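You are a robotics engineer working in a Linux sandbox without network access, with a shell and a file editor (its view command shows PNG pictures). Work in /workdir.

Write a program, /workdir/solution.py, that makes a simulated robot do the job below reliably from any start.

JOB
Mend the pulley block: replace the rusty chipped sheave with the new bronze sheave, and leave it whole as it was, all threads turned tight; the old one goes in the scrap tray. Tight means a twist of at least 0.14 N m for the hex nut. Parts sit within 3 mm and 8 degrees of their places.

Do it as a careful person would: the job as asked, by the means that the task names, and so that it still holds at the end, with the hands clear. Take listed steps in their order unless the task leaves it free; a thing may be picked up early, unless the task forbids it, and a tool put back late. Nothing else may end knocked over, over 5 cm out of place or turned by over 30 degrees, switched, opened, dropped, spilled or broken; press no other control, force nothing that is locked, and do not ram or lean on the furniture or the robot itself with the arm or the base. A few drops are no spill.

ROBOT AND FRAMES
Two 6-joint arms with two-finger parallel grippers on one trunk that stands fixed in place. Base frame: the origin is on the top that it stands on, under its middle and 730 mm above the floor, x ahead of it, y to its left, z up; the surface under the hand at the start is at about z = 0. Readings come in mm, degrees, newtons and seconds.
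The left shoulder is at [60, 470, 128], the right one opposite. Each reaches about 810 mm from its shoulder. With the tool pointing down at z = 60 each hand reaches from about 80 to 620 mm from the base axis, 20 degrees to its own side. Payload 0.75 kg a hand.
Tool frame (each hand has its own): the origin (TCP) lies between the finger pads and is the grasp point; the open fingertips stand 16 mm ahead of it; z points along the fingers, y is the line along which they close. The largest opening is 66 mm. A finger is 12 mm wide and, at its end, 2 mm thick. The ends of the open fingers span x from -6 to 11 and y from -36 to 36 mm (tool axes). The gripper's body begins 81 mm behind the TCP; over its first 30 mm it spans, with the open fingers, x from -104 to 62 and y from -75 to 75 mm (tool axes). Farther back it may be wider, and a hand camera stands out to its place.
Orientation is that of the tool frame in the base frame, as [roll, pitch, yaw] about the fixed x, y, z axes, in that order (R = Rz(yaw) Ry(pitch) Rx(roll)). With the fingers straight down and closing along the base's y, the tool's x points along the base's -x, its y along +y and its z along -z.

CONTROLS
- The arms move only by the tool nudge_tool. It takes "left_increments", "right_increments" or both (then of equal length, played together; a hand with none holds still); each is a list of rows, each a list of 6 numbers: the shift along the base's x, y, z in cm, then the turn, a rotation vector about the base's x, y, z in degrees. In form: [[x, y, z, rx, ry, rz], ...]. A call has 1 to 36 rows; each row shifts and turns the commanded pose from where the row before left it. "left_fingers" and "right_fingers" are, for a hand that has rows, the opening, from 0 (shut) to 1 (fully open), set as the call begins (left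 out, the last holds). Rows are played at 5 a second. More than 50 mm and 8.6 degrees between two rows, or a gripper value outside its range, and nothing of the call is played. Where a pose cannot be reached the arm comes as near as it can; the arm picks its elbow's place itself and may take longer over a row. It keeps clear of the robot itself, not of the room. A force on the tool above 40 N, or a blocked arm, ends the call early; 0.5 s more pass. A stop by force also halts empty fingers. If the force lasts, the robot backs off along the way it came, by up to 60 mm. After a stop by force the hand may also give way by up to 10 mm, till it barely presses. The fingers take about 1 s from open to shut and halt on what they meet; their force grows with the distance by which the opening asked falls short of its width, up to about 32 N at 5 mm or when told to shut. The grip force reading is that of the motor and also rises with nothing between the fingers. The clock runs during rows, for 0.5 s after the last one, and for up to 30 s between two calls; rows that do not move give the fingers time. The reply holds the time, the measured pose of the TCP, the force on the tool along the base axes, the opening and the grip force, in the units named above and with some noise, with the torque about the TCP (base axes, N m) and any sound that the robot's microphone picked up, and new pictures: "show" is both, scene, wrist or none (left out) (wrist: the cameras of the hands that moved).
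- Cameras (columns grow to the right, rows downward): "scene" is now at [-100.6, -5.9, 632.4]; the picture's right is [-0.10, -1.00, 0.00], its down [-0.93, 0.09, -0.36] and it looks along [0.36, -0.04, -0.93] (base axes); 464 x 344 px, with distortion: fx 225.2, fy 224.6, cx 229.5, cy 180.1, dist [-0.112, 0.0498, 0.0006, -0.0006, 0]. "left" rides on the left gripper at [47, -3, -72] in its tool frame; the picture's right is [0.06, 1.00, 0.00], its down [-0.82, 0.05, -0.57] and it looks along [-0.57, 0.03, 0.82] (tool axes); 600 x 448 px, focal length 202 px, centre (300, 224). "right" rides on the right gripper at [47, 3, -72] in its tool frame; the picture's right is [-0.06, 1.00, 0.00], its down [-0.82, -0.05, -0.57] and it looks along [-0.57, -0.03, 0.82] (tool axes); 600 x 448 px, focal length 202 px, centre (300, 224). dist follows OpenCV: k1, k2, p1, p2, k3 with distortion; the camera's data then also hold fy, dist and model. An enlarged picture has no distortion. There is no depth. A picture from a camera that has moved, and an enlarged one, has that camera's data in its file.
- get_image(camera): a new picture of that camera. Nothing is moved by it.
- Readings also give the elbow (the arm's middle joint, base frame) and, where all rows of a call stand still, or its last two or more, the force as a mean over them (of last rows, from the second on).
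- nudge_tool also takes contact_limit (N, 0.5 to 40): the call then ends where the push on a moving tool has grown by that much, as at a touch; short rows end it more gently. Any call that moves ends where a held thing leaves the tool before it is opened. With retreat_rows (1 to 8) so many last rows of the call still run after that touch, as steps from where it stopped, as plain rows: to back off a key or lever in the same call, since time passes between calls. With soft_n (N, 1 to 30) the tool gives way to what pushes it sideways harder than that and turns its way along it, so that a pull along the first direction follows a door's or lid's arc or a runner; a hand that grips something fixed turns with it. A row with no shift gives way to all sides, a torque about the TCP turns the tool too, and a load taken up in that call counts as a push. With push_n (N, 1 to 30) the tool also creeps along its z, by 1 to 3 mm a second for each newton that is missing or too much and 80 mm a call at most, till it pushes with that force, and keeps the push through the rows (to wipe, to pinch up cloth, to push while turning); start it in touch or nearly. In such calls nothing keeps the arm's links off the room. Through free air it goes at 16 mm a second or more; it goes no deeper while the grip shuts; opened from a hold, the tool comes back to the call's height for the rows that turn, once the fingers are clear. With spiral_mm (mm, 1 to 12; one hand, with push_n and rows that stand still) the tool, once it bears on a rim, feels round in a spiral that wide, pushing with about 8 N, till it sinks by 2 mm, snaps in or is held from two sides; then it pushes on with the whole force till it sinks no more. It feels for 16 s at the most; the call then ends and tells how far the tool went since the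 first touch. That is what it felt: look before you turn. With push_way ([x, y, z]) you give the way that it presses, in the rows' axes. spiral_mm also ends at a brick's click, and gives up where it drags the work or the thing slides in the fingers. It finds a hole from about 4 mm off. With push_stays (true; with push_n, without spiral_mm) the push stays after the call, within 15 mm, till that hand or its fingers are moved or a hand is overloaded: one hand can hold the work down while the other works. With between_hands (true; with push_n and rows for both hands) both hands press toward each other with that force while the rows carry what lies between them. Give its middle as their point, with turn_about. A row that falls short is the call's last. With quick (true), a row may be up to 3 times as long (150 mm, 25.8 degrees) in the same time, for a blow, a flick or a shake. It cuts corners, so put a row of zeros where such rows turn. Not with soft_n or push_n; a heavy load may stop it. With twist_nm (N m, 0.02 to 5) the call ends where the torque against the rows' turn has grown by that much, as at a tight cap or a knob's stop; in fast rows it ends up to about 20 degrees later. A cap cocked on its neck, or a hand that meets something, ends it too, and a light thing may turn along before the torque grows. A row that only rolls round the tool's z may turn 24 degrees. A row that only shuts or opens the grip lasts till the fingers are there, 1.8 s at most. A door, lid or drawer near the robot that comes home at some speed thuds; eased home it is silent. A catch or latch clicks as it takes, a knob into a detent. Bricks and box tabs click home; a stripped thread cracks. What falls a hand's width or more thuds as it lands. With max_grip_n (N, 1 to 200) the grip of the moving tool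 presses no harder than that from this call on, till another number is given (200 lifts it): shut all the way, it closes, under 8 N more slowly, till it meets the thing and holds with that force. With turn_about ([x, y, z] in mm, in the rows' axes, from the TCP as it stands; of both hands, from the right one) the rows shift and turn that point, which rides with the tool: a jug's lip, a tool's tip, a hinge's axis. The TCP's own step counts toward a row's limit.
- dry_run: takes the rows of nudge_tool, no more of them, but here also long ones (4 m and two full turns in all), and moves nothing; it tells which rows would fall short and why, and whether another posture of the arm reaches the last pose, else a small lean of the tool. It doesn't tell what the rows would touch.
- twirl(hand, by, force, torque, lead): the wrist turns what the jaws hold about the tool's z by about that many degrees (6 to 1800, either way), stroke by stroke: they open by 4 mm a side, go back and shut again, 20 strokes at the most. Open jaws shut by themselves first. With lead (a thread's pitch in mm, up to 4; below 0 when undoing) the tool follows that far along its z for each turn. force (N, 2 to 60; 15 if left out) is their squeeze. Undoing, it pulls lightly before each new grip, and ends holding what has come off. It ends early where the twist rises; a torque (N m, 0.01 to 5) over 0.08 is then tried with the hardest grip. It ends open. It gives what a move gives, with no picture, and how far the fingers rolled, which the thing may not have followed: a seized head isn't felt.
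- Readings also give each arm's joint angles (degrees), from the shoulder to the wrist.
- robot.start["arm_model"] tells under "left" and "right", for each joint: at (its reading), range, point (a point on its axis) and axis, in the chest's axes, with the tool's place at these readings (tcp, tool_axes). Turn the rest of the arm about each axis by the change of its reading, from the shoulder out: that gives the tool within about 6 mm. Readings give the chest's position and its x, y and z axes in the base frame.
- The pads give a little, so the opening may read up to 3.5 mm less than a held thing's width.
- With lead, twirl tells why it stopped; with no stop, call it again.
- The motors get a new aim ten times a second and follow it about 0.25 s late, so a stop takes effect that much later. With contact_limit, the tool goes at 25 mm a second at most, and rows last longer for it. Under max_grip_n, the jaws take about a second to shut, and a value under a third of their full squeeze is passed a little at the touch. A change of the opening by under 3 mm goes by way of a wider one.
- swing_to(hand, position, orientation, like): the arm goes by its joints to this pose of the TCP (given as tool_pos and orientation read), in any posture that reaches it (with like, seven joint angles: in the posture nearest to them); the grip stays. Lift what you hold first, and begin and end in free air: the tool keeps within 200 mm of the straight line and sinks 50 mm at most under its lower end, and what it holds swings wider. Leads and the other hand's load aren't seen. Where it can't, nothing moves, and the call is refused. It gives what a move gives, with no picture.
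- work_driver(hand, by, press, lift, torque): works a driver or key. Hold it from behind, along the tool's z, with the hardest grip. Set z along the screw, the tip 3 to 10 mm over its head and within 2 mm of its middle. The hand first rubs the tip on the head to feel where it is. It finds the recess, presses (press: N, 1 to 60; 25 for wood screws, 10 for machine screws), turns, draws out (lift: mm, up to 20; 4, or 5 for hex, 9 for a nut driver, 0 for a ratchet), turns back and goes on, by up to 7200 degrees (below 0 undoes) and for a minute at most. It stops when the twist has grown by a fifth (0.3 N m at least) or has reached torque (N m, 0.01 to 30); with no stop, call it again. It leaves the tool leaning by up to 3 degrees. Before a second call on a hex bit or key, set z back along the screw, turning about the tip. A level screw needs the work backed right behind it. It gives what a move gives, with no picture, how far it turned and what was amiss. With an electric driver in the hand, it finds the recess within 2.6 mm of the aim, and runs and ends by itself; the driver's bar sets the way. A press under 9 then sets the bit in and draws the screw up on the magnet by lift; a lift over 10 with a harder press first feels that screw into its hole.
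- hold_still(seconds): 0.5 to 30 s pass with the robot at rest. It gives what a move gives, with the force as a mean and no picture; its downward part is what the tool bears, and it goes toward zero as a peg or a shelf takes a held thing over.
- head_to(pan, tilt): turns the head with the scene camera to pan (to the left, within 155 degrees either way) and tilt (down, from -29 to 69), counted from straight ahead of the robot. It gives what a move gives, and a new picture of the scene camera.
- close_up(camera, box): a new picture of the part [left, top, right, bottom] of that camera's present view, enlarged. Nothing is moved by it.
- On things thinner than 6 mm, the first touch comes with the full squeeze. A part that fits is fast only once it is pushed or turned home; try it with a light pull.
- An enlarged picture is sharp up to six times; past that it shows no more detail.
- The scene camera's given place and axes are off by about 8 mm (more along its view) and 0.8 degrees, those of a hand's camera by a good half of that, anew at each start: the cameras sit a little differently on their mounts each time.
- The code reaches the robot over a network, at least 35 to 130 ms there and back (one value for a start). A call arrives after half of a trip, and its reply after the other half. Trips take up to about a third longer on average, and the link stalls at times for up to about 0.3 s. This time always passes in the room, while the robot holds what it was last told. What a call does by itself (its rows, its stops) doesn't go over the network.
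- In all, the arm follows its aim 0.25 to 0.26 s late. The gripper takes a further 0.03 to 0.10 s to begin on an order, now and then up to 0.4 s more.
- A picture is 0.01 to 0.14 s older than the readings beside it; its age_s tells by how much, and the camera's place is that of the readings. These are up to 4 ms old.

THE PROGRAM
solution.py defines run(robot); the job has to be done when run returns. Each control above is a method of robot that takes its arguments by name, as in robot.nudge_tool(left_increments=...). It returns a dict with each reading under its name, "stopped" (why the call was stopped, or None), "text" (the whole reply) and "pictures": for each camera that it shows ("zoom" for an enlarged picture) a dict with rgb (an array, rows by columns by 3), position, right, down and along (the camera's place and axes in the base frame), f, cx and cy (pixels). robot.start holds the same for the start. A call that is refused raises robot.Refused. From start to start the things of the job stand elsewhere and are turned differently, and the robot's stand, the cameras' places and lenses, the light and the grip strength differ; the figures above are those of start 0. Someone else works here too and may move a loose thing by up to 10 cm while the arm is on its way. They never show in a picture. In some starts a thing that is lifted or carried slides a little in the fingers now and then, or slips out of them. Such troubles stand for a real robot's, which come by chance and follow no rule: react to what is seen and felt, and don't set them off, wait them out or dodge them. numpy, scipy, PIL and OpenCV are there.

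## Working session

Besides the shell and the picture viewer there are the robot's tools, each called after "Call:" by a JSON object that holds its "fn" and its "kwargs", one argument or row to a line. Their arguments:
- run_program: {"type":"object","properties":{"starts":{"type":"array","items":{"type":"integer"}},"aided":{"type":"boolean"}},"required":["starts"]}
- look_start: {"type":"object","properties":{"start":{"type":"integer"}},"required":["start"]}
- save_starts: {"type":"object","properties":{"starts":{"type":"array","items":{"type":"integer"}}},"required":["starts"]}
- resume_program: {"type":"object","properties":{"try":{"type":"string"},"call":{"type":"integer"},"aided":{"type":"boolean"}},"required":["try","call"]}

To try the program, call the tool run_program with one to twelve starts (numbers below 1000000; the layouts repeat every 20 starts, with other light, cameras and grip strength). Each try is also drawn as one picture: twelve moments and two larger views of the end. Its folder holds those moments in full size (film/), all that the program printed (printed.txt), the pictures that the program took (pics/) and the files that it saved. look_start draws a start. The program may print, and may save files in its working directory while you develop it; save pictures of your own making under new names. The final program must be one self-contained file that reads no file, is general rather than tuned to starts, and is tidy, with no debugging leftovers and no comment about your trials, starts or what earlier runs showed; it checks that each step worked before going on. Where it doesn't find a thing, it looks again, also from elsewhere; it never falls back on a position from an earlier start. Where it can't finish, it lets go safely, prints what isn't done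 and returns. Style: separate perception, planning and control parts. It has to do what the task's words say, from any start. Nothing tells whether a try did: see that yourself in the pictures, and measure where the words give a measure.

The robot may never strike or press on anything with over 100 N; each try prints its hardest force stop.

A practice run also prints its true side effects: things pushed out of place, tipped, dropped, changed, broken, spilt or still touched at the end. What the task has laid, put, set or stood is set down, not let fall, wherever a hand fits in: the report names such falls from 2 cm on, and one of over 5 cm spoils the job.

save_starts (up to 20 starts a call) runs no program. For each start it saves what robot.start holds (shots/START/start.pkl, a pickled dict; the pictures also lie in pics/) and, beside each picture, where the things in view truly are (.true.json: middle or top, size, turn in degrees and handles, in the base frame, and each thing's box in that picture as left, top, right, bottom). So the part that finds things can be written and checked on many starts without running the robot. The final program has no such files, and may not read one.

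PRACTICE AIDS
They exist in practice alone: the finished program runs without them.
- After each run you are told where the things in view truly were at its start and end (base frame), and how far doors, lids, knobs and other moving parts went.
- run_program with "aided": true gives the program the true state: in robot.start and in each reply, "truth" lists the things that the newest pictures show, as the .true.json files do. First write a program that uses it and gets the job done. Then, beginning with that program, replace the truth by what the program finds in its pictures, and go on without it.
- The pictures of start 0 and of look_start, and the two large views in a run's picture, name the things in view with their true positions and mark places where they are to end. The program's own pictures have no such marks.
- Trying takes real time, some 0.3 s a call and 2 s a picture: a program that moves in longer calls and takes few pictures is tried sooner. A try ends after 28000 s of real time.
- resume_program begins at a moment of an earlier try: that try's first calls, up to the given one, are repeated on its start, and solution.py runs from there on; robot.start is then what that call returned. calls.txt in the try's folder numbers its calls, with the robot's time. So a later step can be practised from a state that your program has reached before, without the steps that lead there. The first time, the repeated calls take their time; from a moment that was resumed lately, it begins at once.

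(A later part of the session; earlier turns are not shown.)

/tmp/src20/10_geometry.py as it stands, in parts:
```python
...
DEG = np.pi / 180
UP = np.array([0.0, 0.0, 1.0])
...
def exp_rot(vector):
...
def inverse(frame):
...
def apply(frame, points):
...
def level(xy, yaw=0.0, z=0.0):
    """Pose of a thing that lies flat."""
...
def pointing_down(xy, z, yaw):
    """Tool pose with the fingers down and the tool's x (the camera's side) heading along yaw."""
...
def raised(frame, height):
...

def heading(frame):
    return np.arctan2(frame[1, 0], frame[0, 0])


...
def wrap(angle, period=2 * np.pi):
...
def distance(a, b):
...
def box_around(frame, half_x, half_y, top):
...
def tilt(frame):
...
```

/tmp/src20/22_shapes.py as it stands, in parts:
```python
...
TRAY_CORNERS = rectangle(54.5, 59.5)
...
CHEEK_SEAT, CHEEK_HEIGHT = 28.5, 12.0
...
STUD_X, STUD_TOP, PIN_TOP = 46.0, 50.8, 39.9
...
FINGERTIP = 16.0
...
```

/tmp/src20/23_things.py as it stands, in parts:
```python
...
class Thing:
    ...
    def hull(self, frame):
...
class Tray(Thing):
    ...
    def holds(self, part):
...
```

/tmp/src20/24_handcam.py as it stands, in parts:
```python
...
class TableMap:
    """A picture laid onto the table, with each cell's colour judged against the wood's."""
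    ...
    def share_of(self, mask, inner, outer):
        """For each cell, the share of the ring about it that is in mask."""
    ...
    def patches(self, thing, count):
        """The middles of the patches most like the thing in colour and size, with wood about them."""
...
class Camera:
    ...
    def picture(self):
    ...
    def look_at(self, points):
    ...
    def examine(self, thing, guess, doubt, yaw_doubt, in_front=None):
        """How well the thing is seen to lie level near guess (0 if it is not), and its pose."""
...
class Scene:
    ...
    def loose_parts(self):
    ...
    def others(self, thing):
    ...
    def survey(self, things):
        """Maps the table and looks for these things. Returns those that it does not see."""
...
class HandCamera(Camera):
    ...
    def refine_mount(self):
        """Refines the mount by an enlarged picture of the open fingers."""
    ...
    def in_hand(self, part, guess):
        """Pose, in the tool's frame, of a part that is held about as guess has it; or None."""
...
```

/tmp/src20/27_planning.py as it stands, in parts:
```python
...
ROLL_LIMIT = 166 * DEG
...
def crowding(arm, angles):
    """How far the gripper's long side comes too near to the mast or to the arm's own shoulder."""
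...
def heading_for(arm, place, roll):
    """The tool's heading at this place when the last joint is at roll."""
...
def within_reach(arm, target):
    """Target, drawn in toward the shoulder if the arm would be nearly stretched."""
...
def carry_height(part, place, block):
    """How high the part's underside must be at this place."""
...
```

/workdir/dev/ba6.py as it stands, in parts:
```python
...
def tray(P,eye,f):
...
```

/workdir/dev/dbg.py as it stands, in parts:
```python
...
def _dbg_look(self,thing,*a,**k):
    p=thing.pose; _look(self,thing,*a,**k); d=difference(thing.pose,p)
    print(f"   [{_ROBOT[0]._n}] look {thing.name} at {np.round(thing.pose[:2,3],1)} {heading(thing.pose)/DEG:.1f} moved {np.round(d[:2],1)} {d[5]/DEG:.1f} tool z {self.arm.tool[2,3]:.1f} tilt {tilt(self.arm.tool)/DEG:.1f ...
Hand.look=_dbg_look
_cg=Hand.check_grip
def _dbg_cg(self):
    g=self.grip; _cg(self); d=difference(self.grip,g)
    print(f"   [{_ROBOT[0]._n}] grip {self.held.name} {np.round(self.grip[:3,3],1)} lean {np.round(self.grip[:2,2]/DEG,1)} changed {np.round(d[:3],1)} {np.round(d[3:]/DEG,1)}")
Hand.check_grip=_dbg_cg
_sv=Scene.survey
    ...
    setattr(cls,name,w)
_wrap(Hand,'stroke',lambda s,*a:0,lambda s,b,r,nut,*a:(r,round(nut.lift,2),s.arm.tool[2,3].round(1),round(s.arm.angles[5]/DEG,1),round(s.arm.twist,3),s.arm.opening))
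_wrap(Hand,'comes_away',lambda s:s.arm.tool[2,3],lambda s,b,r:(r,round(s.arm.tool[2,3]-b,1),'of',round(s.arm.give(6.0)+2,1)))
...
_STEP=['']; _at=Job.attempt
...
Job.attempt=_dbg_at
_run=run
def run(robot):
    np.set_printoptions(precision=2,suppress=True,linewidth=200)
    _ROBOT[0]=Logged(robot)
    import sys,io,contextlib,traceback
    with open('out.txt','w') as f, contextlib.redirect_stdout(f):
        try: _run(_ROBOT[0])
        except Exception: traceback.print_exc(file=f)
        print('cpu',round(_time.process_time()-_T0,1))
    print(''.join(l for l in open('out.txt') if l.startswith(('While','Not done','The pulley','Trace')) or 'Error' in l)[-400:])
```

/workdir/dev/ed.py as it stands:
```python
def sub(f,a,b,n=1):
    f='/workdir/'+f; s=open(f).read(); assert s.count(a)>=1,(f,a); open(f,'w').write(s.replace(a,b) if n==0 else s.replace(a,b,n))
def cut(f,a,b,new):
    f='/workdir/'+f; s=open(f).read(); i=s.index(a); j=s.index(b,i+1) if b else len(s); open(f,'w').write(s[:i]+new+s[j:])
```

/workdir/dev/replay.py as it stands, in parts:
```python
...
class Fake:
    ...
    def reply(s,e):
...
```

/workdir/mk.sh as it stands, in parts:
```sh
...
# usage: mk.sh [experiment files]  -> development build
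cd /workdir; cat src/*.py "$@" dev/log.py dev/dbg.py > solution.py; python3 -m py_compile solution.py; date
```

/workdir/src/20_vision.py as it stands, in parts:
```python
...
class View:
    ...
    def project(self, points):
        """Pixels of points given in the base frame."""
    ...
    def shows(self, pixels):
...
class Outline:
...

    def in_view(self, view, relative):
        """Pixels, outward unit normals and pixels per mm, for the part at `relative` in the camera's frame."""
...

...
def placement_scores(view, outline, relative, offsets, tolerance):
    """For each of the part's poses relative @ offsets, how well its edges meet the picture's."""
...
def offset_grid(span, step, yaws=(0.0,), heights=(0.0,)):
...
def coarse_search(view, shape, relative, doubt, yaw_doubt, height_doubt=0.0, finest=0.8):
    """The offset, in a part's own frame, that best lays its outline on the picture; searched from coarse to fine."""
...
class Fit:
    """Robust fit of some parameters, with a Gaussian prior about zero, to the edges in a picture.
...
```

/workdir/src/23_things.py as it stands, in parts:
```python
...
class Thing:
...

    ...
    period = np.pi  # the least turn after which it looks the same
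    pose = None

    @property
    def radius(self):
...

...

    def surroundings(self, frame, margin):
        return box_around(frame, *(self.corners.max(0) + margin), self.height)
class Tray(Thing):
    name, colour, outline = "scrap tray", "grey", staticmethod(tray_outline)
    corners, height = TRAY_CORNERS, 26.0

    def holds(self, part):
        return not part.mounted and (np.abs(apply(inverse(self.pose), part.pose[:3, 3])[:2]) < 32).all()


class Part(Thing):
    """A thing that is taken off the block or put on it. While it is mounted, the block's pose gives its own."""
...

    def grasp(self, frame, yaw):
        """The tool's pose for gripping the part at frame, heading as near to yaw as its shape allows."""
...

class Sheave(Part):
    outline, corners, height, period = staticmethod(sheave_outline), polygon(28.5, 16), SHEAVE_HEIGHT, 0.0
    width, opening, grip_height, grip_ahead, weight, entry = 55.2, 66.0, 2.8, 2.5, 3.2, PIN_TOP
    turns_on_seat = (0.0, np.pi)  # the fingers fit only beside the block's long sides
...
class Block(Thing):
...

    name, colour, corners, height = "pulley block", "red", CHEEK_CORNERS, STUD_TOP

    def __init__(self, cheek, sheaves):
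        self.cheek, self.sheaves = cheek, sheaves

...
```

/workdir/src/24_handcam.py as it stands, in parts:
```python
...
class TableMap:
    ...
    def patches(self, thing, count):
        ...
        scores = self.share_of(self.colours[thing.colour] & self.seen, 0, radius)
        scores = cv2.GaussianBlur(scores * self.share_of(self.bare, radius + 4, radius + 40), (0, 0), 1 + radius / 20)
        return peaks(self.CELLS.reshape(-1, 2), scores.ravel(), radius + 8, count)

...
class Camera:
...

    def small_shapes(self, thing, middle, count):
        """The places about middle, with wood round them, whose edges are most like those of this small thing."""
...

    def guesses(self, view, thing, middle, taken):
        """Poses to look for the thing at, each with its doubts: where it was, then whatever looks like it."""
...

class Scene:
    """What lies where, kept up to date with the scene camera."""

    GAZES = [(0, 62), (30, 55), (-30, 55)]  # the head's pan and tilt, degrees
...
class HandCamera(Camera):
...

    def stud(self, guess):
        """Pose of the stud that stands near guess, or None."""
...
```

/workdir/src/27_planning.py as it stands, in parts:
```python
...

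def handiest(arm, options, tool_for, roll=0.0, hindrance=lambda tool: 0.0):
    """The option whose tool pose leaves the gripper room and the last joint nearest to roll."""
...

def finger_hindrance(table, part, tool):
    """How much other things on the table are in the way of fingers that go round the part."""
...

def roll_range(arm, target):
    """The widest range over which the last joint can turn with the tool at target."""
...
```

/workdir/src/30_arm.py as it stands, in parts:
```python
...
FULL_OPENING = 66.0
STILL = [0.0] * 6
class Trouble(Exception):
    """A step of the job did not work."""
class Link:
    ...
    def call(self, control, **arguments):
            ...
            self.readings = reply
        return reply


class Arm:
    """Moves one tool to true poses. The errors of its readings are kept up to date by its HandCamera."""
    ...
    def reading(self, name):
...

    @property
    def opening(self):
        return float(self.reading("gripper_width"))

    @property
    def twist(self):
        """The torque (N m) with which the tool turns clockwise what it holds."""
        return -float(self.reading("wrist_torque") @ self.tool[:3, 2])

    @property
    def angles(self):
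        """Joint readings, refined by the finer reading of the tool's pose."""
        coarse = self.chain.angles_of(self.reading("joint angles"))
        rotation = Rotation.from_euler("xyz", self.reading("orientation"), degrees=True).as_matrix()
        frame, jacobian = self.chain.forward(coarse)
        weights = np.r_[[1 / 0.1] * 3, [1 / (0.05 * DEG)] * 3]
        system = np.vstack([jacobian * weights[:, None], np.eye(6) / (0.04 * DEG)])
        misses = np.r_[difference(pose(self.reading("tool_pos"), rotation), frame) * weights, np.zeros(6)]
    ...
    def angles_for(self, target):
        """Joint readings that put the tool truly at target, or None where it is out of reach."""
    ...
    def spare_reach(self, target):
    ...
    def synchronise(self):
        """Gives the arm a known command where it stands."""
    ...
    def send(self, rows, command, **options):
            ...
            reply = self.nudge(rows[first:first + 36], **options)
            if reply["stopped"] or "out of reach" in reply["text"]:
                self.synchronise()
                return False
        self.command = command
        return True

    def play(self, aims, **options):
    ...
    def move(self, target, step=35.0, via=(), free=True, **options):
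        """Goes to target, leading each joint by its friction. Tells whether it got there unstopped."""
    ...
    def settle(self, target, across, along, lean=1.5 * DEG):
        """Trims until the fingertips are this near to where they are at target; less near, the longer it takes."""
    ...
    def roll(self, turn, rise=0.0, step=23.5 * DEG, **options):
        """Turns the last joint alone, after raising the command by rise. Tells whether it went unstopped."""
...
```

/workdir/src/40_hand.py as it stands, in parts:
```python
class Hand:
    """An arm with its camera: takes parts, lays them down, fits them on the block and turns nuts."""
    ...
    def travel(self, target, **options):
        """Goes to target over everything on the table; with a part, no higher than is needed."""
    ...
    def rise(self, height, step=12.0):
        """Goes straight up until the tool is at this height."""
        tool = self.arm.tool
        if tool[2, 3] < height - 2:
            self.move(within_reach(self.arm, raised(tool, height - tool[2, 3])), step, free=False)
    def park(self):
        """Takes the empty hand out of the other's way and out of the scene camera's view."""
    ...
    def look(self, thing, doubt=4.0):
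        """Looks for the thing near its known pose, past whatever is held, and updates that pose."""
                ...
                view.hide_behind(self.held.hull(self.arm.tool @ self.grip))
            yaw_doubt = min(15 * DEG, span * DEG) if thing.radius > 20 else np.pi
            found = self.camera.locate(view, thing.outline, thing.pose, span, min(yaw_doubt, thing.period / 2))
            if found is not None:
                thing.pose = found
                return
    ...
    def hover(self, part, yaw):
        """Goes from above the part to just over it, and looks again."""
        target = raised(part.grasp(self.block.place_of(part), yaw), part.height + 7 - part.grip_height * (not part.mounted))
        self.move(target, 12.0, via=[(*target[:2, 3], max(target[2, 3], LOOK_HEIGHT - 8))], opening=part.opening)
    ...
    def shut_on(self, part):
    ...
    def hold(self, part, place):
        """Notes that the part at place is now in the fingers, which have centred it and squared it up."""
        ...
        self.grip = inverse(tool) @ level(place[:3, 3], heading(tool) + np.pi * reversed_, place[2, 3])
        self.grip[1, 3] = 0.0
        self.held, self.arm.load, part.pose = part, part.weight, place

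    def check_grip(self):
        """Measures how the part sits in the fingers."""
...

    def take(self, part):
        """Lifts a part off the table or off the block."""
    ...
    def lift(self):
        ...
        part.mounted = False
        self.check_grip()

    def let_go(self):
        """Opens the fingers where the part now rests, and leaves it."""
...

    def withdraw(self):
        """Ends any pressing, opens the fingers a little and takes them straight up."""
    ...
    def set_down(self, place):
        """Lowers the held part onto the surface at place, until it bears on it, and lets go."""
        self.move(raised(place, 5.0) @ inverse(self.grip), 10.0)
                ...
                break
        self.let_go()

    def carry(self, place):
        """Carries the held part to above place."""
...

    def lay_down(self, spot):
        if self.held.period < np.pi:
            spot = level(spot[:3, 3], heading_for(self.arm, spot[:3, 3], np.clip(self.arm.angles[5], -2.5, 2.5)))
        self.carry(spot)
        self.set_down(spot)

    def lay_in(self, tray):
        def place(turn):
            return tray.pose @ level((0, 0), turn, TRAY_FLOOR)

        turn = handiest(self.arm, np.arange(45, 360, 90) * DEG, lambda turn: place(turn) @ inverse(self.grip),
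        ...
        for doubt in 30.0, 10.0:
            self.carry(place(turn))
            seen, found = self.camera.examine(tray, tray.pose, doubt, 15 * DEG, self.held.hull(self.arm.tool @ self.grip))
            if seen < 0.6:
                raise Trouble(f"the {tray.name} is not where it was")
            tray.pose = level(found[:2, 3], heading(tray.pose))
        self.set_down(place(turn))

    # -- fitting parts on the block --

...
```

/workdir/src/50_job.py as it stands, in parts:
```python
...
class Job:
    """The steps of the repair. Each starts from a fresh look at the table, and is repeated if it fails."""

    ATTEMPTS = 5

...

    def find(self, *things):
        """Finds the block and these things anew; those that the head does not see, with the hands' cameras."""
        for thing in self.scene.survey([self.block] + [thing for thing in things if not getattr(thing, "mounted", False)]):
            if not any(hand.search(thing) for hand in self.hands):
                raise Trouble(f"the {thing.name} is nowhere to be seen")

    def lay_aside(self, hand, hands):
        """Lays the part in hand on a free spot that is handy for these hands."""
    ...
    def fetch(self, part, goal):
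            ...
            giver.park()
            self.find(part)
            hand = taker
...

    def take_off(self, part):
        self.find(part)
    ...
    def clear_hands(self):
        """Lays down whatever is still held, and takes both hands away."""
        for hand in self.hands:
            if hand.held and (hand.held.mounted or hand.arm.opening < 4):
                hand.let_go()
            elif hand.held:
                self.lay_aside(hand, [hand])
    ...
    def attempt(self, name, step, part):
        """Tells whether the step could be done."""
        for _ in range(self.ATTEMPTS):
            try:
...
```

View /workdir/v/m.png

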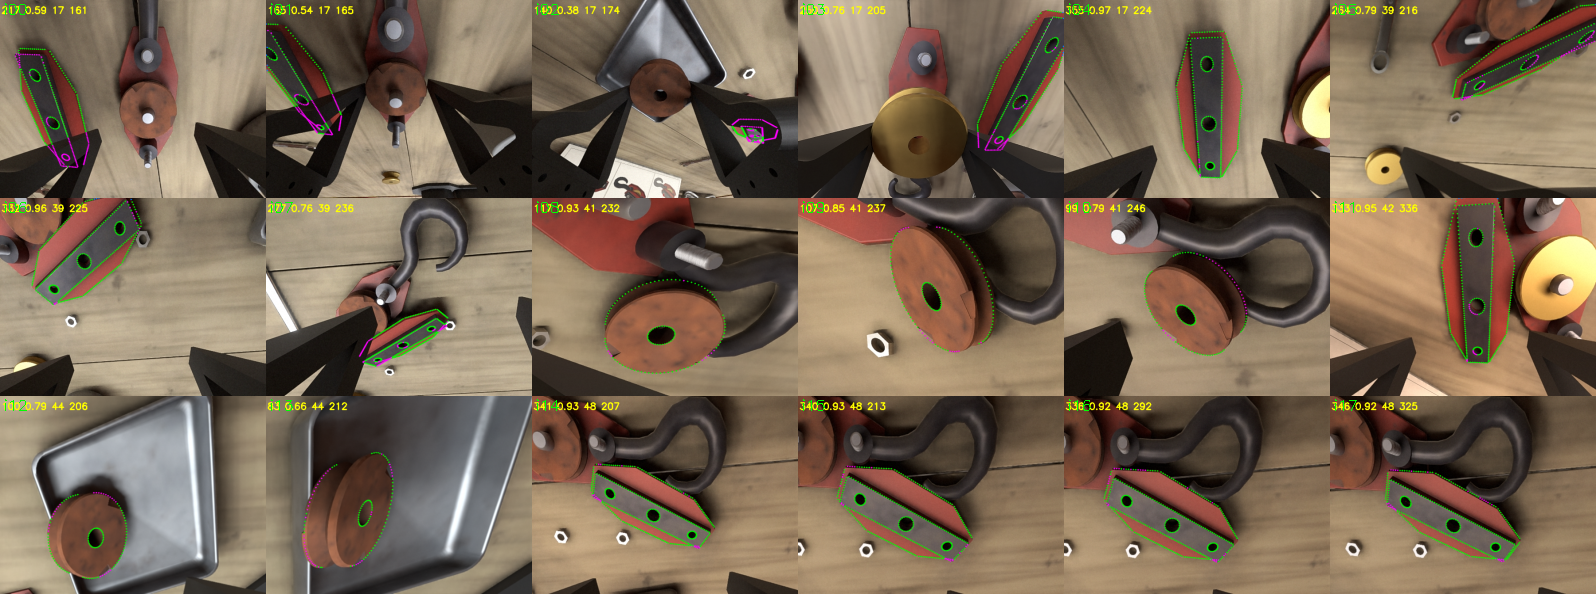

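```bash
cd /workdir && rm -rf /tmp/src21 && cp -r src /tmp/src21 && cat > /tmp/e.py <<'E'
from ed import *
# geometry
sub('src/10_geometry.py','''def heading(frame):''','''def backed(tool, way):
    """The tool's pose drawn back along its fingers."""
    return tool @ pose(UP * -way)


def heading(frame):''')
# vision
sub('src/20_vision.py','''    def in_view(self, view, relative):''','''    def thin_out(self, count):
        every = max(1, len(self.points) // count)
        self.points, self.tangents = self.points[::every], self.tangents[::every]
        self.looks, self.slack = self.looks[::every], self.slack[::every]

    def in_view(self, view, relative):''')
open('src/20_vision.py','a').write('''

def fit_free(view, shape, guess, doubt, yaw_doubt):
    """Pose of a part that lies near guess and may lean, with the camera where the view has it; and the fit."""
    relative = inverse(view.camera) @ guess
    start = relative @ coarse_search(view, shape, relative, doubt, yaw_doubt, doubt)
    prior = np.diag([30.0, 30.0, 30.0, 15 * DEG, 15 * DEG, 4 * yaw_doubt + 1e-3]) ** 2
    fit = max((Fit(view, shape, lambda values: start @ pose(values[:3], exp_rot(values[3:])), prior, np.zeros(6),
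                   wide + (1.5, 1.0, 0.6, 0.4)) for wide in ((4.0, 3.0, 2.0), (2.0,))), key=lambda fit: fit.share)
    fit.good &= fit.share > 0.66
    return view.camera @ fit.relative, fit


def attitudes(part):
    """The poses about its own middle in which a fallen part may lie."""
    leans = [exp_rot(np.array([x, y, 0]) * DEG) for x in range(-60, 61, 15) for y in range(-60, 61, 15)]
    yaws = np.arange(0, part.period, 6 * DEG) if part.period else [0.0]
    frames = [pose(rotation=lean) @ level((0, 0), yaw, -part.height / 2) for lean in leans for yaw in yaws]
    return [frame for frame in frames if tilt(frame) < 65 * DEG and part.foot(frame) > -36]


def leaning_guesses(view, part, place, doubt, count):
    """The few poses, leaning or level, in which the part on the table near place best suits the picture."""
    shifts, guesses = offset_grid(doubt, 2.5), []
    for attitude in attitudes(part):
        guess = level(place, 0.0, -part.foot(attitude)) @ attitude
        relative = inverse(view.camera) @ guess
        eye = inverse(relative)[:3, 3]
        if eye[2] > 0.2 * np.linalg.norm(eye):
            outline, offsets = part.outline(eye), inverse(attitude) @ shifts @ attitude
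            outline.thin_out(80)
            scores = placement_scores(view, outline, relative, offsets, 2.0)
            guesses.append((scores.max(), guess @ offsets[scores.argmax()]))
    return [guess for _, guess in sorted(guesses, key=lambda pair: -pair[0])[:count]]
''')
# things
sub('src/23_things.py','''    pose = None

''','''    columns = []  # its bulk, roughly, as round uprights (x, y, radius, top)
    pose, mounted = None, False
    fallen = False  # whether it may be leaning, or lying on something

''')
sub('src/23_things.py','''    def surroundings(''','''    def foot(self, frame):
        return self.hull(frame)[:, 2].min()

    def surroundings(''')
sub('src/23_things.py','''    def holds(self, part):
        return not part.mounted and (np.abs(apply(inverse(self.pose), part.pose[:3, 3])[:2]) < 32).all()
''','''    def holds(self, part):
        if part.mounted or tilt(part.pose) > 10 * DEG:
            return False
        return (np.abs(apply(inverse(self.pose), part.pose[:3, 3])[:2]) < 32).all()
''')
sub('src/23_things.py','''    corners, height = TRAY_CORNERS, 26.0
''','''    corners, height = TRAY_CORNERS, 26.0
    columns = [(*spot, 3, 24) for spot in np.vstack(np.linspace(corners, np.roll(corners, 1, axis=0), 12))]
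''')
cut('src/23_things.py','''    def grasp(self, frame, yaw):''','''

class Sheave''','''    @property
    def columns(self):
        return [(x, y, self.corners[:, 1].max(), self.height) for x, y, _ in [(0, 0, 0), *self.holes]]

    @property
    def hover_height(self):
        """From the grasp up to where the fingers are just clear."""
        return self.height + 7 - self.grip_height * (not self.mounted)

    def grasp(self, frame, yaw, pitch=0.0):
        """The tool's pose for gripping the part at frame, heading as near to yaw as its shape allows."""
        turn = yaw - heading(frame)
        if self.period:
            turn -= wrap(turn, self.period)
        tips = pointing_down((0, 0), self.grip_height + 4 * abs(np.sin(pitch)), turn)
        return frame @ tips @ pose(rotation=exp_rot((0, pitch, 0))) @ pose((-self.grip_ahead, 0, -FINGERTIP))
''')
sub('src/23_things.py','''CHEEK_CORNERS, STUD_TOP
''','''CHEEK_CORNERS, STUD_TOP
    columns = [(end * x, 0, radius, top) for end in (-1, 1) for x, radius, top in
               [(0, 6, PIN_TOP), (STUD_X, 11, CHEEK_SEAT), (STUD_X, 4, STUD_TOP), (68, 8, 22), (84, 8, 22)]]
''')
# cameras
sub('src/24_handcam.py','''        scores = cv2.GaussianBlur(scores * self.share_of(self.bare, radius + 4, radius + 40), (0, 0), 1 + radius / 20)
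''','''        scores *= np.maximum(self.share_of(self.bare, radius + 4, radius + 40), 0.7 * thing.fallen)
        scores = cv2.GaussianBlur(scores, (0, 0), 1 + radius / 20)
''')
sub('src/24_handcam.py','''radius + 8, count)''','''radius * 0.7 if thing.fallen else radius + 8, count)''')
sub('src/24_handcam.py','''    def small_shapes(''','''    def examine_fallen(self, part, place):
        """How well the part is seen near place, however it leans (0 if it is not), and its pose."""
        doubt = 0.45 * part.radius
        view = self.look_at(box_around(level(place), part.radius + doubt, part.radius + doubt, 40))
        fits = [fit_free(view, part.outline, guess, 3.0, min(4 * DEG, part.period))
                for guess in leaning_guesses(view, part, place, doubt, 8)]
        share, found = max(((fit.share * fit.good, found) for found, fit in fits), key=lambda pair: pair[0])
        foot, ray = part.foot(found), found[:3, 3] - view.camera[:3, 3]
        return share, pose(-ray * foot / ray[2] * (foot < 15)) @ found  # near the table, it is taken to touch it

    def small_shapes(''')
cut('src/24_handcam.py','''    def guesses(self''','''

class Scene''','''    def sightings(self, view, thing, middle, taken):
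        """Examines the place where the thing was, then whatever looks like it."""
        if thing.pose is not None and not thing.fallen and view.shows(view.project(thing.pose[:3, 3])):
            yield self.examine(thing, thing.pose, 15.0, 30 * DEG)
        if thing.colour:
            places = TableMap(view, thing.height / 2 + 10 * thing.fallen).patches(thing, 6)
        else:
            places = self.small_shapes(thing, middle, 5)
        for place in (place for place in places if view.shows(view.project((*place, 0.0)))):
            if thing.fallen:
                yield self.examine_fallen(thing, place)
            elif all(distance(place, other) > min(25.0, 2 * thing.radius) for other in taken):
                guess = level(place, 0.0 if thing.pose is None else heading(thing.pose))
                yield self.examine(thing, guess, 6 + thing.radius / 4, np.pi)

    def search(self, view, thing, middle, taken):
        """The thing's pose, but none at the places taken; or None. A small thing is looked for about middle only."""
        best = 0.0, None
        for sighting in self.sightings(view, thing, middle, taken):
            best = max(best, sighting, key=lambda result: result[0])
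            if best[0] > 0.75:
                break
        return best[1]
''')
# planning
cut('src/27_planning.py','''def handiest(''','''def finger_hindrance''','''def awkwardness(arm, tool, roll=0.0):
    """How little room the gripper has at this pose, and how far its last joint is from roll."""
    angles = arm.angles_for(tool)
    if angles is None:
        return np.inf
    return abs(angles[5] - roll) + crowding(arm, angles) + 10 * (abs(angles[5]) > ROLL_LIMIT - 10 * DEG)


def handiest(arm, options, tool_for, roll=0.0, hindrance=lambda tool: 0.0):
    """The option whose tool pose is the least awkward."""
    return min(options, key=lambda option: awkwardness(arm, tool_for(option), roll) + hindrance(tool_for(option)))


''')
sub('src/27_planning.py','''def roll_range(''','''def clash(scene, part, tool):
    """How much too near (mm) the gripper, open round the part, comes to the table or to what stands on it."""
    fingers = [(3, side * (part.opening / 2 + 1 + 0.4 * back), FINGERTIP - back)
               for side in (-1, 1) for back in (0, 10, 20, 35)]
    body = [(x, y, -70) for x in np.linspace(-104, 62, 6) for y in np.linspace(-75, 75, 5)]
    points = apply(tool, fingers + body)
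    depth = max(0.0, -5 * points[:, 2].min())
    for thing in scene.others(part):
        x, y, z = apply(inverse(thing.pose), points).T
        for column_x, column_y, radius, top in thing.columns:
            depth = max(depth, np.minimum(radius + 20 - np.hypot(x - column_x, y - column_y), 3 * (top + 4 - z)).max())
    return depth


def plan_retrieval(scene, part, hands):
    """The hand that best gets at a fallen part, and its tool's pose in the part's frame."""
    def cost(option):
        hand, grasp = option
        tool = part.pose @ grasp
        stretch = max(0.0, 25 - hand.arm.spare_reach(raised(backed(tool, 20), 20)))
        slopes = 15 * abs(tool[2, 1]) + 10 * tilt(grasp) + 8 * tilt(tool) ** 2
        return awkwardness(hand.arm, tool) + clash(scene, part, tool) + stretch / 2 + slopes + 3 * (not hand.calibrated)

    grasps = [part.grasp(pose(), turn, pitch * DEG) for turn in np.arange(0, 2 * np.pi, part.period or 15 * DEG)
              for pitch in (0, -11, 11, -22, 22)]
    return min(((hand, grasp) for hand in hands for grasp in grasps), key=cost)


def roll_range(''')
# arm
sub('src/30_arm.py','''            if reply["stopped"] or "out of reach" in reply["text"]:
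                self.synchronise()
                return False
        self.command = command
        return True
''','''            played = not reply["stopped"] and "out of reach" not in reply["text"]
            if not played:
                self.synchronise()
                break
        else:
            self.command = command
        if self.load and self.opening < 16:
            raise Trouble(f"the part has slipped out of the {self.side} hand")
        return played
''')
cut('src/30_arm.py','''    @property
    def twist''','''    @property
    def angles''','')
sub('dev/dbg.py','round(s.arm.twist,3)','round(-float(s.arm.reading("wrist_torque") @ s.arm.tool[:3, 2]),3)')
# hand
sub('src/40_hand.py','''            yaw_doubt = min(15 * DEG, span * DEG) if thing.radius > 20 else np.pi
            found = self.camera.locate(view, thing.outline, thing.pose, span, min(yaw_doubt, thing.period / 2))
''','''            yaw_doubt = min(15 * DEG, span * DEG) if thing.radius > 20 else np.pi
            locate = self.camera.locate_fallen if thing.fallen else self.camera.locate
            found = locate(view, thing.outline, thing.pose, span, min(yaw_doubt, thing.period / 2))
''')
sub('src/24_handcam.py','''    def stud(self, guess):''','''    @staticmethod
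    def locate_fallen(view, shape, guess, doubt, yaw_doubt):
        """Pose of a part that may lean near guess, or None."""
        found, fit = fit_free(view, shape, guess, doubt, yaw_doubt)
        return found if fit.good else None

    def stud(self, guess):''')
sub('src/40_hand.py','''part.height + 7 - part.grip_height * (not part.mounted))''','''part.hover_height)''')
cut('src/40_hand.py','''        tool = self.arm.tool
        reversed_''','''        self.grip[1, 3] = 0.0''','''        relative = inverse(self.arm.tool) @ place
        turn = wrap(heading(inverse(relative)), np.pi if isinstance(part, Cheek) else 2 * np.pi)
        self.grip = relative @ level((0, 0), turn)
''')
cut('src/40_hand.py','''    def check_grip(self):''','''    def take(self''','''    def feels_part(self):
        return abs(self.arm.opening - self.held.width) < 5

    def sees_part(self):
        """Measures how the part sits in the fingers. Tells whether it was seen there."""
        grip = self.camera.in_hand(self.held, self.grip)
        if grip is not None:
            self.grip = grip
        return grip is not None

    def check_grip(self):
        if not (self.feels_part() and self.sees_part()):
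            raise Trouble(f"the {self.held.name} has slipped in the fingers")

''')
cut('src/40_hand.py','''    def let_go(self):''','''    def withdraw(self''','''    def retrieve(self, part, grasp):
        """Lifts a fallen part, with the tool at grasp in the part's frame, and holds it level."""
        arm = self.arm
        viewpoint = within_reach(arm, raised(backed(part.pose @ grasp, 50), 35))
        self.travel(within_reach(arm, pointing_down(viewpoint[:3, 3], viewpoint[2, 3] + 20, heading(viewpoint))),
                    opening=FULL_OPENING)
        if not self.calibrated:
            self.camera.refine_mount()
        self.move(viewpoint)
        self.look(part, 20.0)
        self.move(within_reach(arm, backed(part.pose @ grasp, 45)), 12.0, opening=part.opening)
        for way, play in (part.hover_height, 2.0), (0.0, 1.0):
            self.move(backed(part.pose @ grasp, way + 1), 5.0)
            self.look(part)
            arm.settle(backed(part.pose @ grasp, way), 1.3 * play, play, 3 * DEG)
        self.shut_on(part)
        self.hold(part, part.pose)
        height = max(carry_height(part, part.pose[:3, 3], self.block), part.pose[2, 3] + 15)
        self.rise(arm.tool[2, 3] + height - part.pose[2, 3], 4.0)
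        self.move(within_reach(arm, level(part.pose[:3, 3], heading(arm.tool @ self.grip), height) @ inverse(self.grip)))
        self.check_grip()

    def let_go(self, surely_flat=True):
        """Opens the fingers where the part now rests, and leaves it."""
        part, place = self.held, self.arm.tool @ self.grip
        self.held, self.arm.load = None, 0.0
        part.pose, part.fallen = level(place[:3, 3], heading(place)), False
        if not surely_flat:
            part.lose()
        self.withdraw()

''')
sub('src/23_things.py','''    def grasp(self, frame''','''    def lose(self):
        """Notes that it is no longer known how the part lies."""
        self.mounted, self.fallen = False, True

    def grasp(self, frame''')
sub('src/23_things.py','''    @property
    def grip_height(self):''','''    def lose(self):
        self.mounted = False

    @property
    def grip_height(self):''')
cut('src/40_hand.py','''        self.check_grip()

    def lay_down''','''    def lay_in''','''
    def lay_down(self, spot):
        if self.held.period < np.pi and tilt(self.grip) < 5 * DEG:
            spot = level(spot[:3, 3], heading_for(self.arm, spot[:3, 3], np.clip(self.arm.angles[5], -2.5, 2.5)))
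        self.carry(spot)
        surely_flat = self.sees_part()
        self.set_down(spot)
        self.let_go(surely_flat)

''')
sub('src/40_hand.py','''                break
        self.let_go()
''','''                break
''')
sub('src/40_hand.py',''', until it bears on it, and lets go."""''',''', until it bears on it."""''')
sub('src/40_hand.py','''            self.carry(place(turn))
''','''            self.carry(place(turn))
            self.check_grip()
''')
sub('src/40_hand.py','''        self.set_down(place(turn))
''','''        self.set_down(place(turn))
        self.let_go()
''')
# job
cut('src/50_job.py','''    def find(self''','''    def lay_aside''','''    def find(self, *things):
        """Finds these things anew; those that the head does not see, with the hands' cameras."""
        for thing in self.scene.survey([thing for thing in things if not thing.mounted]):
            if not any(hand.search(thing) for hand in self.hands):
                raise Trouble(f"the {thing.name} is nowhere to be seen")

''')
sub('src/50_job.py','self.find(','self.find(self.block, ',0)
sub('src/50_job.py','''    def take_off(self''','''    def retrieve(self, part):
        """Lays a fallen part flat on a free spot, unless it lies where it belongs."""
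        self.find(part)
        if part is self.scene.old and self.scene.tray.holds(part):
            part.pose, part.fallen = level(part.pose[:3, 3]), False
        else:
            hand, grasp = plan_retrieval(self.scene, part, self.hands)
            hand.retrieve(part, grasp)
            self.lay_aside(hand, [hand])
            hand.park()

    def take_off(self''')
cut('src/50_job.py','''            if hand.held and (hand''','''            elif hand.held:''','''            if hand.held and (hand.held.mounted or hand.arm.opening < 0.7 * hand.held.width):
                hand.let_go(hand.feels_part())
''')
cut('src/50_job.py','''        for _ in range(self.ATTEMPTS):''','''        return False''','''        for failures in range(self.ATTEMPTS):
            try:
                self.clear_hands()
                for loose in self.scene.loose_parts():
                    if loose.fallen:
                        self.retrieve(loose)
                step(part)
                return True
            except Trouble as trouble:
                print(f"While trying to {name}: {trouble}.")
                if failures and not part.mounted:
                    part.lose()
''')
sub('src/50_job.py','ATTEMPTS = 5','ATTEMPTS = 8')
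sub('dev/dbg.py','''_cg=Hand.check_grip
def _dbg_cg(self):
    g=self.grip; _cg(self);''','''_cg=Hand.sees_part
def _dbg_cg(self):
    g=self.grip; r=_cg(self);''')
sub('dev/dbg.py','''Hand.check_grip=_dbg_cg''','''    return r
Hand.sees_part=_dbg_cg''')
sub('dev/dbg.py','''_run=run
''','''_rt=Hand.retrieve
def _dbg_rt(self,part,grasp):
    tool=part.pose@grasp
    print(f"RETRIEVE [{_ROBOT[0]._n}] {self.arm.side} {part.name} at {part.pose[:3,3].round()} tilt {tilt(part.pose)/DEG:.0f} pitch {tilt(grasp)/DEG:.0f} tool {tilt(tool)/DEG:.0f} clash {clash(self.scene,part,tool):.0f} spare {self.arm.spare_reach(tool):.0f} awk {awkwardness(self.arm,tool):.1f} cal {self.calibrated}")
    _rt(self,part,grasp); print("RETRIEVED")
Hand.retrieve=_dbg_rt
_run=run
''')
sub('dev/dbg.py','''tilt {tilt(self.arm.tool)/DEG:.1f}")
Hand.look''','''tilt {tilt(self.arm.tool)/DEG:.1f}",*(('dz',d[2].round(1),'dlean',(d[3:5]/DEG).round(1)) if thing.fallen else ()))
Hand.look''')
E
PYTHONPATH=$PYTHONPATH:dev python3 /tmp/e.py; python3 dev/lint.py
cat > dev/exD.py <<'E'

# development only: lets parts fall during carries, to practise the recovery
_rng=np.random.default_rng()
_travel=Hand.travel; _nudge=Arm.nudge; _DROP=[False]; _COUNT={}
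def _drop_travel(self,target,**k):
    p=self.held
    _DROP[0]=bool(p is not None and p.weight and _COUNT.get(_STEP[0],0)<2 and _rng.random()<0.75)
    try: _travel(self,target,**k)
    finally: _DROP[0]=False
def _drop_nudge(self,rows,**k):
    if not _DROP[0] or len(rows)<6: return _nudge(self,rows,**k)
    _DROP[0]=False; _COUNT[_STEP[0]]=_COUNT.get(_STEP[0],0)+1
    n=len(rows); i=int(np.clip(_rng.choice([_rng.integers(0,4),n-_rng.integers(2,7),_rng.integers(0,n)],p=[.1,.8,.1] if 'put on' in _STEP[0] else [.45,.45,.1] if 'tray' in _STEP[0] else [.9,0,.1]),0,n-1))
    if i: _nudge(self,rows[:i],**k)
    _nudge(self,list(rows[i:i+5]),opening=min(66,self.opening+8))
    print("DROP",_ROBOT[0]._n,i,n)
    r=dict(_nudge(self,[STILL],opening=0)); r['stopped']='test'; return r
Hand.travel=_drop_travel; Arm.nudge=_drop_nudge
_steps=Job.steps
Job.steps=lambda self:_steps(self)[:6]
E
./mk.sh dev/exD.py; sed -n 60,135p src/50_job.py
```

```text
unused local attitudes yaws
unused local roll_range angles
unknown attrs ['Refused', 'jac']
never used []
long lines 10
constructed ['take off the first nut', 'take off the second nut', 'take off the upper cheek', 'put the rusty sheave in the scrap tray', 'put on the bronze sheave', 'put on the upper cheek', 'screw the first nut tight', 'screw the second nut tight']
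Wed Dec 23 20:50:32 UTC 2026

    def take_off(self, part):
        self.find(self.block, part)
        if part.mounted:
            hand = nearest_hand(self.hands, [self.block.place_of(part)[:3, 3]])
            hand.unscrew(part) if isinstance(part, Nut) else hand.take(part)
            self.lay_aside(hand, [hand])

    def scrap(self, part):
        tray = self.scene.tray
        self.find(self.block, part, tray)
        if not tray.holds(part):
            self.fetch(part, tray.pose).lay_in(tray)
            self.park()
            self.find(self.block, part, tray)
        if not tray.holds(part):
            raise Trouble(f"the {part.name} is not in the {tray.name}")

    def put_on(self, part):
        self.find(self.block, part)
        if not part.mounted:
            self.fetch(part, self.block.pose).slide_on()

    def screw_on(self, nut):
        self.find(self.block, nut)
        seat = self.block.pose @ nut.seat
        hand = nearest_hand(self.hands, [seat[:3, 3]])
        if not nut.mounted:
            hand = self.fetch(nut, seat)
            hand.start_nut()
        elif nut.lift > 4:  # its thread has not taken well
            hand.unscrew(nut)
            hand.start_nut()
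        else:
            hand.reach_for_nut(nut, 1)
            hand.shut_on(nut)
        hand.screw_down(nut)

    def park(self):
        for hand in self.hands:
            hand.park()

    def clear_hands(self):
        """Lays down whatever is still held, and takes both hands away."""
        for hand in self.hands:
            if hand.held and (hand.held.mounted or hand.arm.opening < 0.7 * hand.held.width):
                hand.let_go(hand.feels_part())
            elif hand.held:
                self.lay_aside(hand, [hand])
            elif hand.arm.tool[2, 3] < LOOK_HEIGHT - 12 or hand.arm.opening < 20:
                hand.withdraw()
        self.park()

    def attempt(self, name, step, part):
        """Tells whether the step could be done."""
        for failures in range(self.ATTEMPTS):
            try:
                self.clear_hands()
                for loose in self.scene.loose_parts():
                    if loose.fallen:
                        self.retrieve(loose)
                step(part)
                return True
            except Trouble as trouble:
                print(f"While trying to {name}: {trouble}.")
                if failures and not part.mounted:
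                    part.lose()
        return False

    def run(self):
        for hand in self.hands:
            hand.arm.synchronise()
        steps = self.steps()
        while steps and self.attempt(*steps[0]):
            steps.pop(0)
        self.clear_hands()
```

```bash
cd /workdir && PYTHONPATH=$PYTHONPATH:dev python3 - <<'E'
from ed import *
sub('src/20_vision.py','np.arange(0, part.period, 6 * DEG) if part.period','heading(part.pose) + np.arange(-part.period / 2, part.period / 2, 6 * DEG) if part.period')
sub('dev/dbg.py',"[-400:])","[-160:])")
E
./mk.sh dev/exD.py
cat > dev/rec.sh <<'E'
#!/bin/bash
# rec.sh pattern : the story of drops and retrievals
for d in /workdir/runs/$1; do echo "== $(basename $d)"; grep -E "^(While|RETRIEVE|Trace|Not done)|Error" $d/out.txt | sed -E 's/While trying to [^:]*: /  ! /; s/ +/ /g; s/\[ /[/g; s/\. / /g; s/the part has slipped out of the (\w+) hand/slip/' | awk '{ if ($0=="RETRIEVED") printf " OK"; else if ($0 ~ /slip\.$/) printf " (slip)"; else printf "\n%s",substr($0,1,150) } END {print ""}' | sed 's/^RETRIEVE //' | uniq -c | sed -E 's/^ +1 //'; done
E
chmod +x dev/rec.sh
```

```text
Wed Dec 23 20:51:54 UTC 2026
```

Call:
{"fn": "run_program", "kwargs": {
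  "starts": [39,41,42,44,48,17],
  "aided": true
}}

```text
start 39: the program ran to its end; ended at 119 s after 74 calls; force stops 0; side effects: pb nut1 is still touched; picture: runs/022_start39/film.png
truly, at the start (base frame, mm): hook block middle [308.0, -54.0, 26.0], turned -51.0 degrees; new bronze sheave middle [95.0, 61.0, 10.0], turned -60.0 degrees; upper cheek middle [277.0, -18.0, 35.0], turned -51.0 degrees; hex nut middle [248.0, 18.0, 44.0], turned -51.0 degrees; hex nut middle [306.0, -54.0, 44.0], turned -51.0 degrees; rusty chipped sheave middle [277.0, -18.0, 17.0], turned -51.0 degrees; scrap top [281.0, -298.0, 4.0], turned -106.0 degrees; spanner middle [301.0, 91.0, 4.0], turned -1.0 degrees; pulley block leaflet middle [579.0, -14.0, 133.0], turned -79.0 degrees; scrap tray middle [281.0, -298.0, 13.0], turned -106.0 degrees
truly, at the end (base frame, mm): hook block middle [308.0, -54.0, 26.0], turned -51.0 degrees; new bronze sheave middle [95.0, 61.0, 10.0], turned -60.0 degrees; upper cheek middle [277.0, -18.0, 35.0], turned -51.0 degrees; hex nut middle [249.0, 17.0, 44.0], turned -51.0 degrees; hex nut middle [246.0, -117.0, 3.0], turned 174.0 degrees; rusty chipped sheave middle [277.0, -18.0, 17.0], turned -51.0 degrees; scrap top [281.0, -298.0, 4.0], turned -106.0 degrees; scrap tray middle [281.0, -298.0, 13.0], turned -106.0 degrees; spanner middle [301.0, 91.0, 4.0], turned -1.0 degrees; pulley block leaflet middle [579.0, -14.0, 133.0], turned -79.0 degrees; hank of rope middle [670.0, 380.0, 44.0], turned -78.0 degrees
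Traceback (most recent call last):
TypeError: <lambda>() takes 1 positional argument but 2 were given

start 41: the program ran to its end; ended at 130 s after 79 calls; force stops 0; side effects: pb nut0 is still touched; picture: runs/022_start41/film.png
truly, at the start (base frame, mm): hook block middle [324.0, -54.0, 26.0], turned -117.0 degrees; new bronze sheave middle [199.0, 251.0, 10.0], turned 140.0 degrees; upper cheek middle [344.0, -12.0, 35.0], turned -117.0 degrees; hex nut middle [365.0, 29.0, 44.0], turned -117.0 degrees; hex nut middle [323.0, -53.0, 44.0], turned -117.0 degrees; rusty chipped sheave middle [344.0, -12.0, 17.0], turned -117.0 degrees; scrap top [115.0, -251.0, 4.0], turned -52.0 degrees; spanner middle [301.0, 147.0, 4.0], turned 0.0 degrees; pulley block leaflet middle [610.0, -56.0, 133.0], turned -98.0 degrees; scrap tray middle [115.0, -251.0, 13.0], turned -52.0 degrees
truly, at the end (base frame, mm): hook block middle [324.0, -53.0, 26.0], turned -116.0 degrees; new bronze sheave middle [199.0, 251.0, 10.0], turned 140.0 degrees; upper cheek middle [343.0, -10.0, 35.0], turned -116.0 degrees; hex nut middle [284.0, 61.0, 3.0], turned 118.0 degrees; hex nut middle [323.0, -52.0, 44.0], turned -116.0 degrees; rusty chipped sheave middle [343.0, -10.0, 17.0], turned -116.0 degrees; scrap top [115.0, -251.0, 4.0], turned -52.0 degrees; spanner middle [301.0, 147.0, 4.0], turned 0.0 degrees; scrap tray middle [115.0, -251.0, 13.0], turned -52.0 degrees; pulley block leaflet middle [610.0, -56.0, 133.0], turned -98.0 degrees
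Traceback (most recent call last):
TypeError: <lambda>() takes 1 positional argument but 2 were given

start 42: the program ran to its end; ended at 125 s after 77 calls; force stops 0; side effects: pb nut0 is still touched; picture: runs/022_start42/film.png
truly, at the start (base frame, mm): hook block middle [328.0, -68.0, 26.0], turned -128.0 degrees; new bronze sheave middle [105.0, 302.0, 10.0], turned -116.0 degrees; upper cheek middle [355.0, -30.0, 35.0], turned -128.0 degrees; hex nut middle [383.0, 7.0, 44.0], turned -128.0 degrees; hex nut middle [326.0, -66.0, 44.0], turned -128.0 degrees; rusty chipped sheave middle [355.0, -30.0, 17.0], turned -128.0 degrees; scrap top [211.0, -271.0, 4.0], turned -104.0 degrees; spanner middle [261.0, 132.0, 4.0], turned 35.0 degrees; scrap tray middle [211.0, -271.0, 13.0], turned -104.0 degrees; pulley block leaflet middle [611.0, -107.0, 133.0], turned -108.0 degrees
truly, at the end (base frame, mm): hook block middle [328.0, -68.0, 26.0], turned -128.0 degrees; new bronze sheave middle [105.0, 302.0, 10.0], turned -116.0 degrees; upper cheek middle [355.0, -30.0, 35.0], turned -128.0 degrees; hex nut middle [317.0, 58.0, 3.0], turned 55.0 degrees; hex nut middle [326.0, -66.0, 44.0], turned -128.0 degrees; rusty chipped sheave middle [355.0, -30.0, 17.0], turned -129.0 degrees; scrap top [211.0, -271.0, 4.0], turned -104.0 degrees; spanner middle [261.0, 132.0, 4.0], turned 35.0 degrees; scrap tray middle [211.0, -271.0, 13.0], turned -104.0 degrees; pulley block leaflet middle [611.0, -107.0, 133.0], turned -108.0 degrees
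Traceback (most recent call last):
TypeError: <lambda>() takes 1 positional argument but 2 were given

start 44: the program ran to its end; ended at 123 s after 77 calls; force stops 0; side effects: pb nut1 is still touched; picture: runs/022_start44/film.png
truly, at the start (base frame, mm): hook block middle [223.0, -68.0, 26.0], turned -54.0 degrees; new bronze sheave middle [196.0, 257.0, 10.0], turned -131.0 degrees; upper cheek middle [195.0, -31.0, 35.0], turned -54.0 degrees; scrap top [194.0, -282.0, 4.0], turned -74.0 degrees; pulley block leaflet middle [489.0, 10.0, 133.0], turned -92.0 degrees; spanner middle [262.0, 127.0, 4.0], turned 7.0 degrees; scrap tray middle [194.0, -282.0, 13.0], turned -74.0 degrees
truly, at the end (base frame, mm): hook block middle [223.0, -69.0, 26.0], turned -54.0 degrees; new bronze sheave middle [196.0, 257.0, 10.0], turned -131.0 degrees; upper cheek middle [194.0, -32.0, 35.0], turned -54.0 degrees; hex nut middle [144.0, -106.0, 4.0], turned -175.0 degrees; rusty chipped sheave middle [194.0, -32.0, 17.0], turned -54.0 degrees; scrap top [194.0, -282.0, 4.0], turned -74.0 degrees; scrap tray middle [194.0, -282.0, 13.0], turned -74.0 degrees; spanner middle [262.0, 127.0, 4.0], turned 7.0 degrees; pulley block leaflet middle [489.0, 10.0, 133.0], turned -92.0 degrees; hank of rope middle [670.0, 380.0, 44.0], turned -78.0 degrees
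Traceback (most recent call last):
TypeError: <lambda>() takes 1 positional argument but 2 were given

start 48: the program ran to its end; ended at 132 s after 89 calls; force stops 0; side effects: pb nut0 is still touched; picture: runs/022_start48/film.png
truly, at the start (base frame, mm): hook block middle [406.0, -119.0, 26.0], turned -99.0 degrees; new bronze sheave middle [301.0, 128.0, 10.0], turned -165.0 degrees; upper cheek middle [411.0, -72.0, 35.0], turned -99.0 degrees; hex nut middle [404.0, -118.0, 44.0], turned -99.0 degrees; rusty chipped sheave middle [411.0, -72.0, 17.0], turned -99.0 degrees; scrap top [184.0, -128.0, 4.0], turned -84.0 degrees; spanner middle [221.0, 39.0, 4.0], turned -5.0 degrees; scrap tray middle [184.0, -128.0, 13.0], turned -84.0 degrees; pulley block leaflet middle [631.0, -243.0, 133.0], turned -76.0 degrees
truly, at the end (base frame, mm): hook block middle [405.0, -118.0, 26.0], turned -99.0 degrees; new bronze sheave middle [301.0, 128.0, 10.0], turned -165.0 degrees; upper cheek middle [411.0, -71.0, 35.0], turned -99.0 degrees; hex nut middle [327.0, -44.0, 3.0], turned 109.0 degrees; hex nut middle [404.0, -117.0, 44.0], turned -99.0 degrees; rusty chipped sheave middle [411.0, -71.0, 17.0], turned -99.0 degrees; scrap top [184.0, -128.0, 4.0], turned -84.0 degrees; spanner middle [221.0, 39.0, 4.0], turned -5.0 degrees; scrap tray middle [184.0, -128.0, 13.0], turned -84.0 degrees; pulley block leaflet middle [631.0, -243.0, 133.0], turned -76.0 degrees
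Traceback (most recent call last):
TypeError: <lambda>() takes 1 positional argument but 2 were given

start 17: the program ran to its end; ended at 128 s after 81 calls; force stops 0; side effects: pb nut0 is still touched; picture: runs/022_start17/film.png
truly, at the start (base frame, mm): hook block middle [147.0, -119.0, 26.0], turned -98.0 degrees; new bronze sheave middle [218.0, 246.0, 10.0], turned 88.0 degrees; upper cheek middle [152.0, -73.0, 35.0], turned -98.0 degrees; rusty chipped sheave middle [152.0, -73.0, 17.0], turned -98.0 degrees; scrap top [304.0, -258.0, 4.0], turned -94.0 degrees; spanner middle [415.0, 25.0, 4.0], turned -16.0 degrees; scrap tray middle [304.0, -258.0, 13.0], turned -94.0 degrees; pulley block leaflet middle [686.0, -100.0, 133.0], turned -90.0 degrees
truly, at the end (base frame, mm): hook block middle [147.0, -120.0, 26.0], turned -98.0 degrees; new bronze sheave middle [218.0, 246.0, 10.0], turned 88.0 degrees; upper cheek middle [152.0, -73.0, 35.0], turned -98.0 degrees; hex nut middle [243.0, -17.0, 3.0], turned 125.0 degrees; hex nut middle [145.0, -119.0, 44.0], turned -98.0 degrees; rusty chipped sheave middle [152.0, -73.0, 17.0], turned -98.0 degrees; scrap top [304.0, -258.0, 4.0], turned -94.0 degrees; spanner middle [415.0, 25.0, 4.0], turned -16.0 degrees; scrap tray middle [304.0, -258.0, 13.0], turned -94.0 degrees; pulley block leaflet middle [686.0, -100.0, 133.0], turned -90.0 degrees
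Traceback (most recent call last):
TypeError: <lambda>() takes 1 positional argument but 2 were given
```

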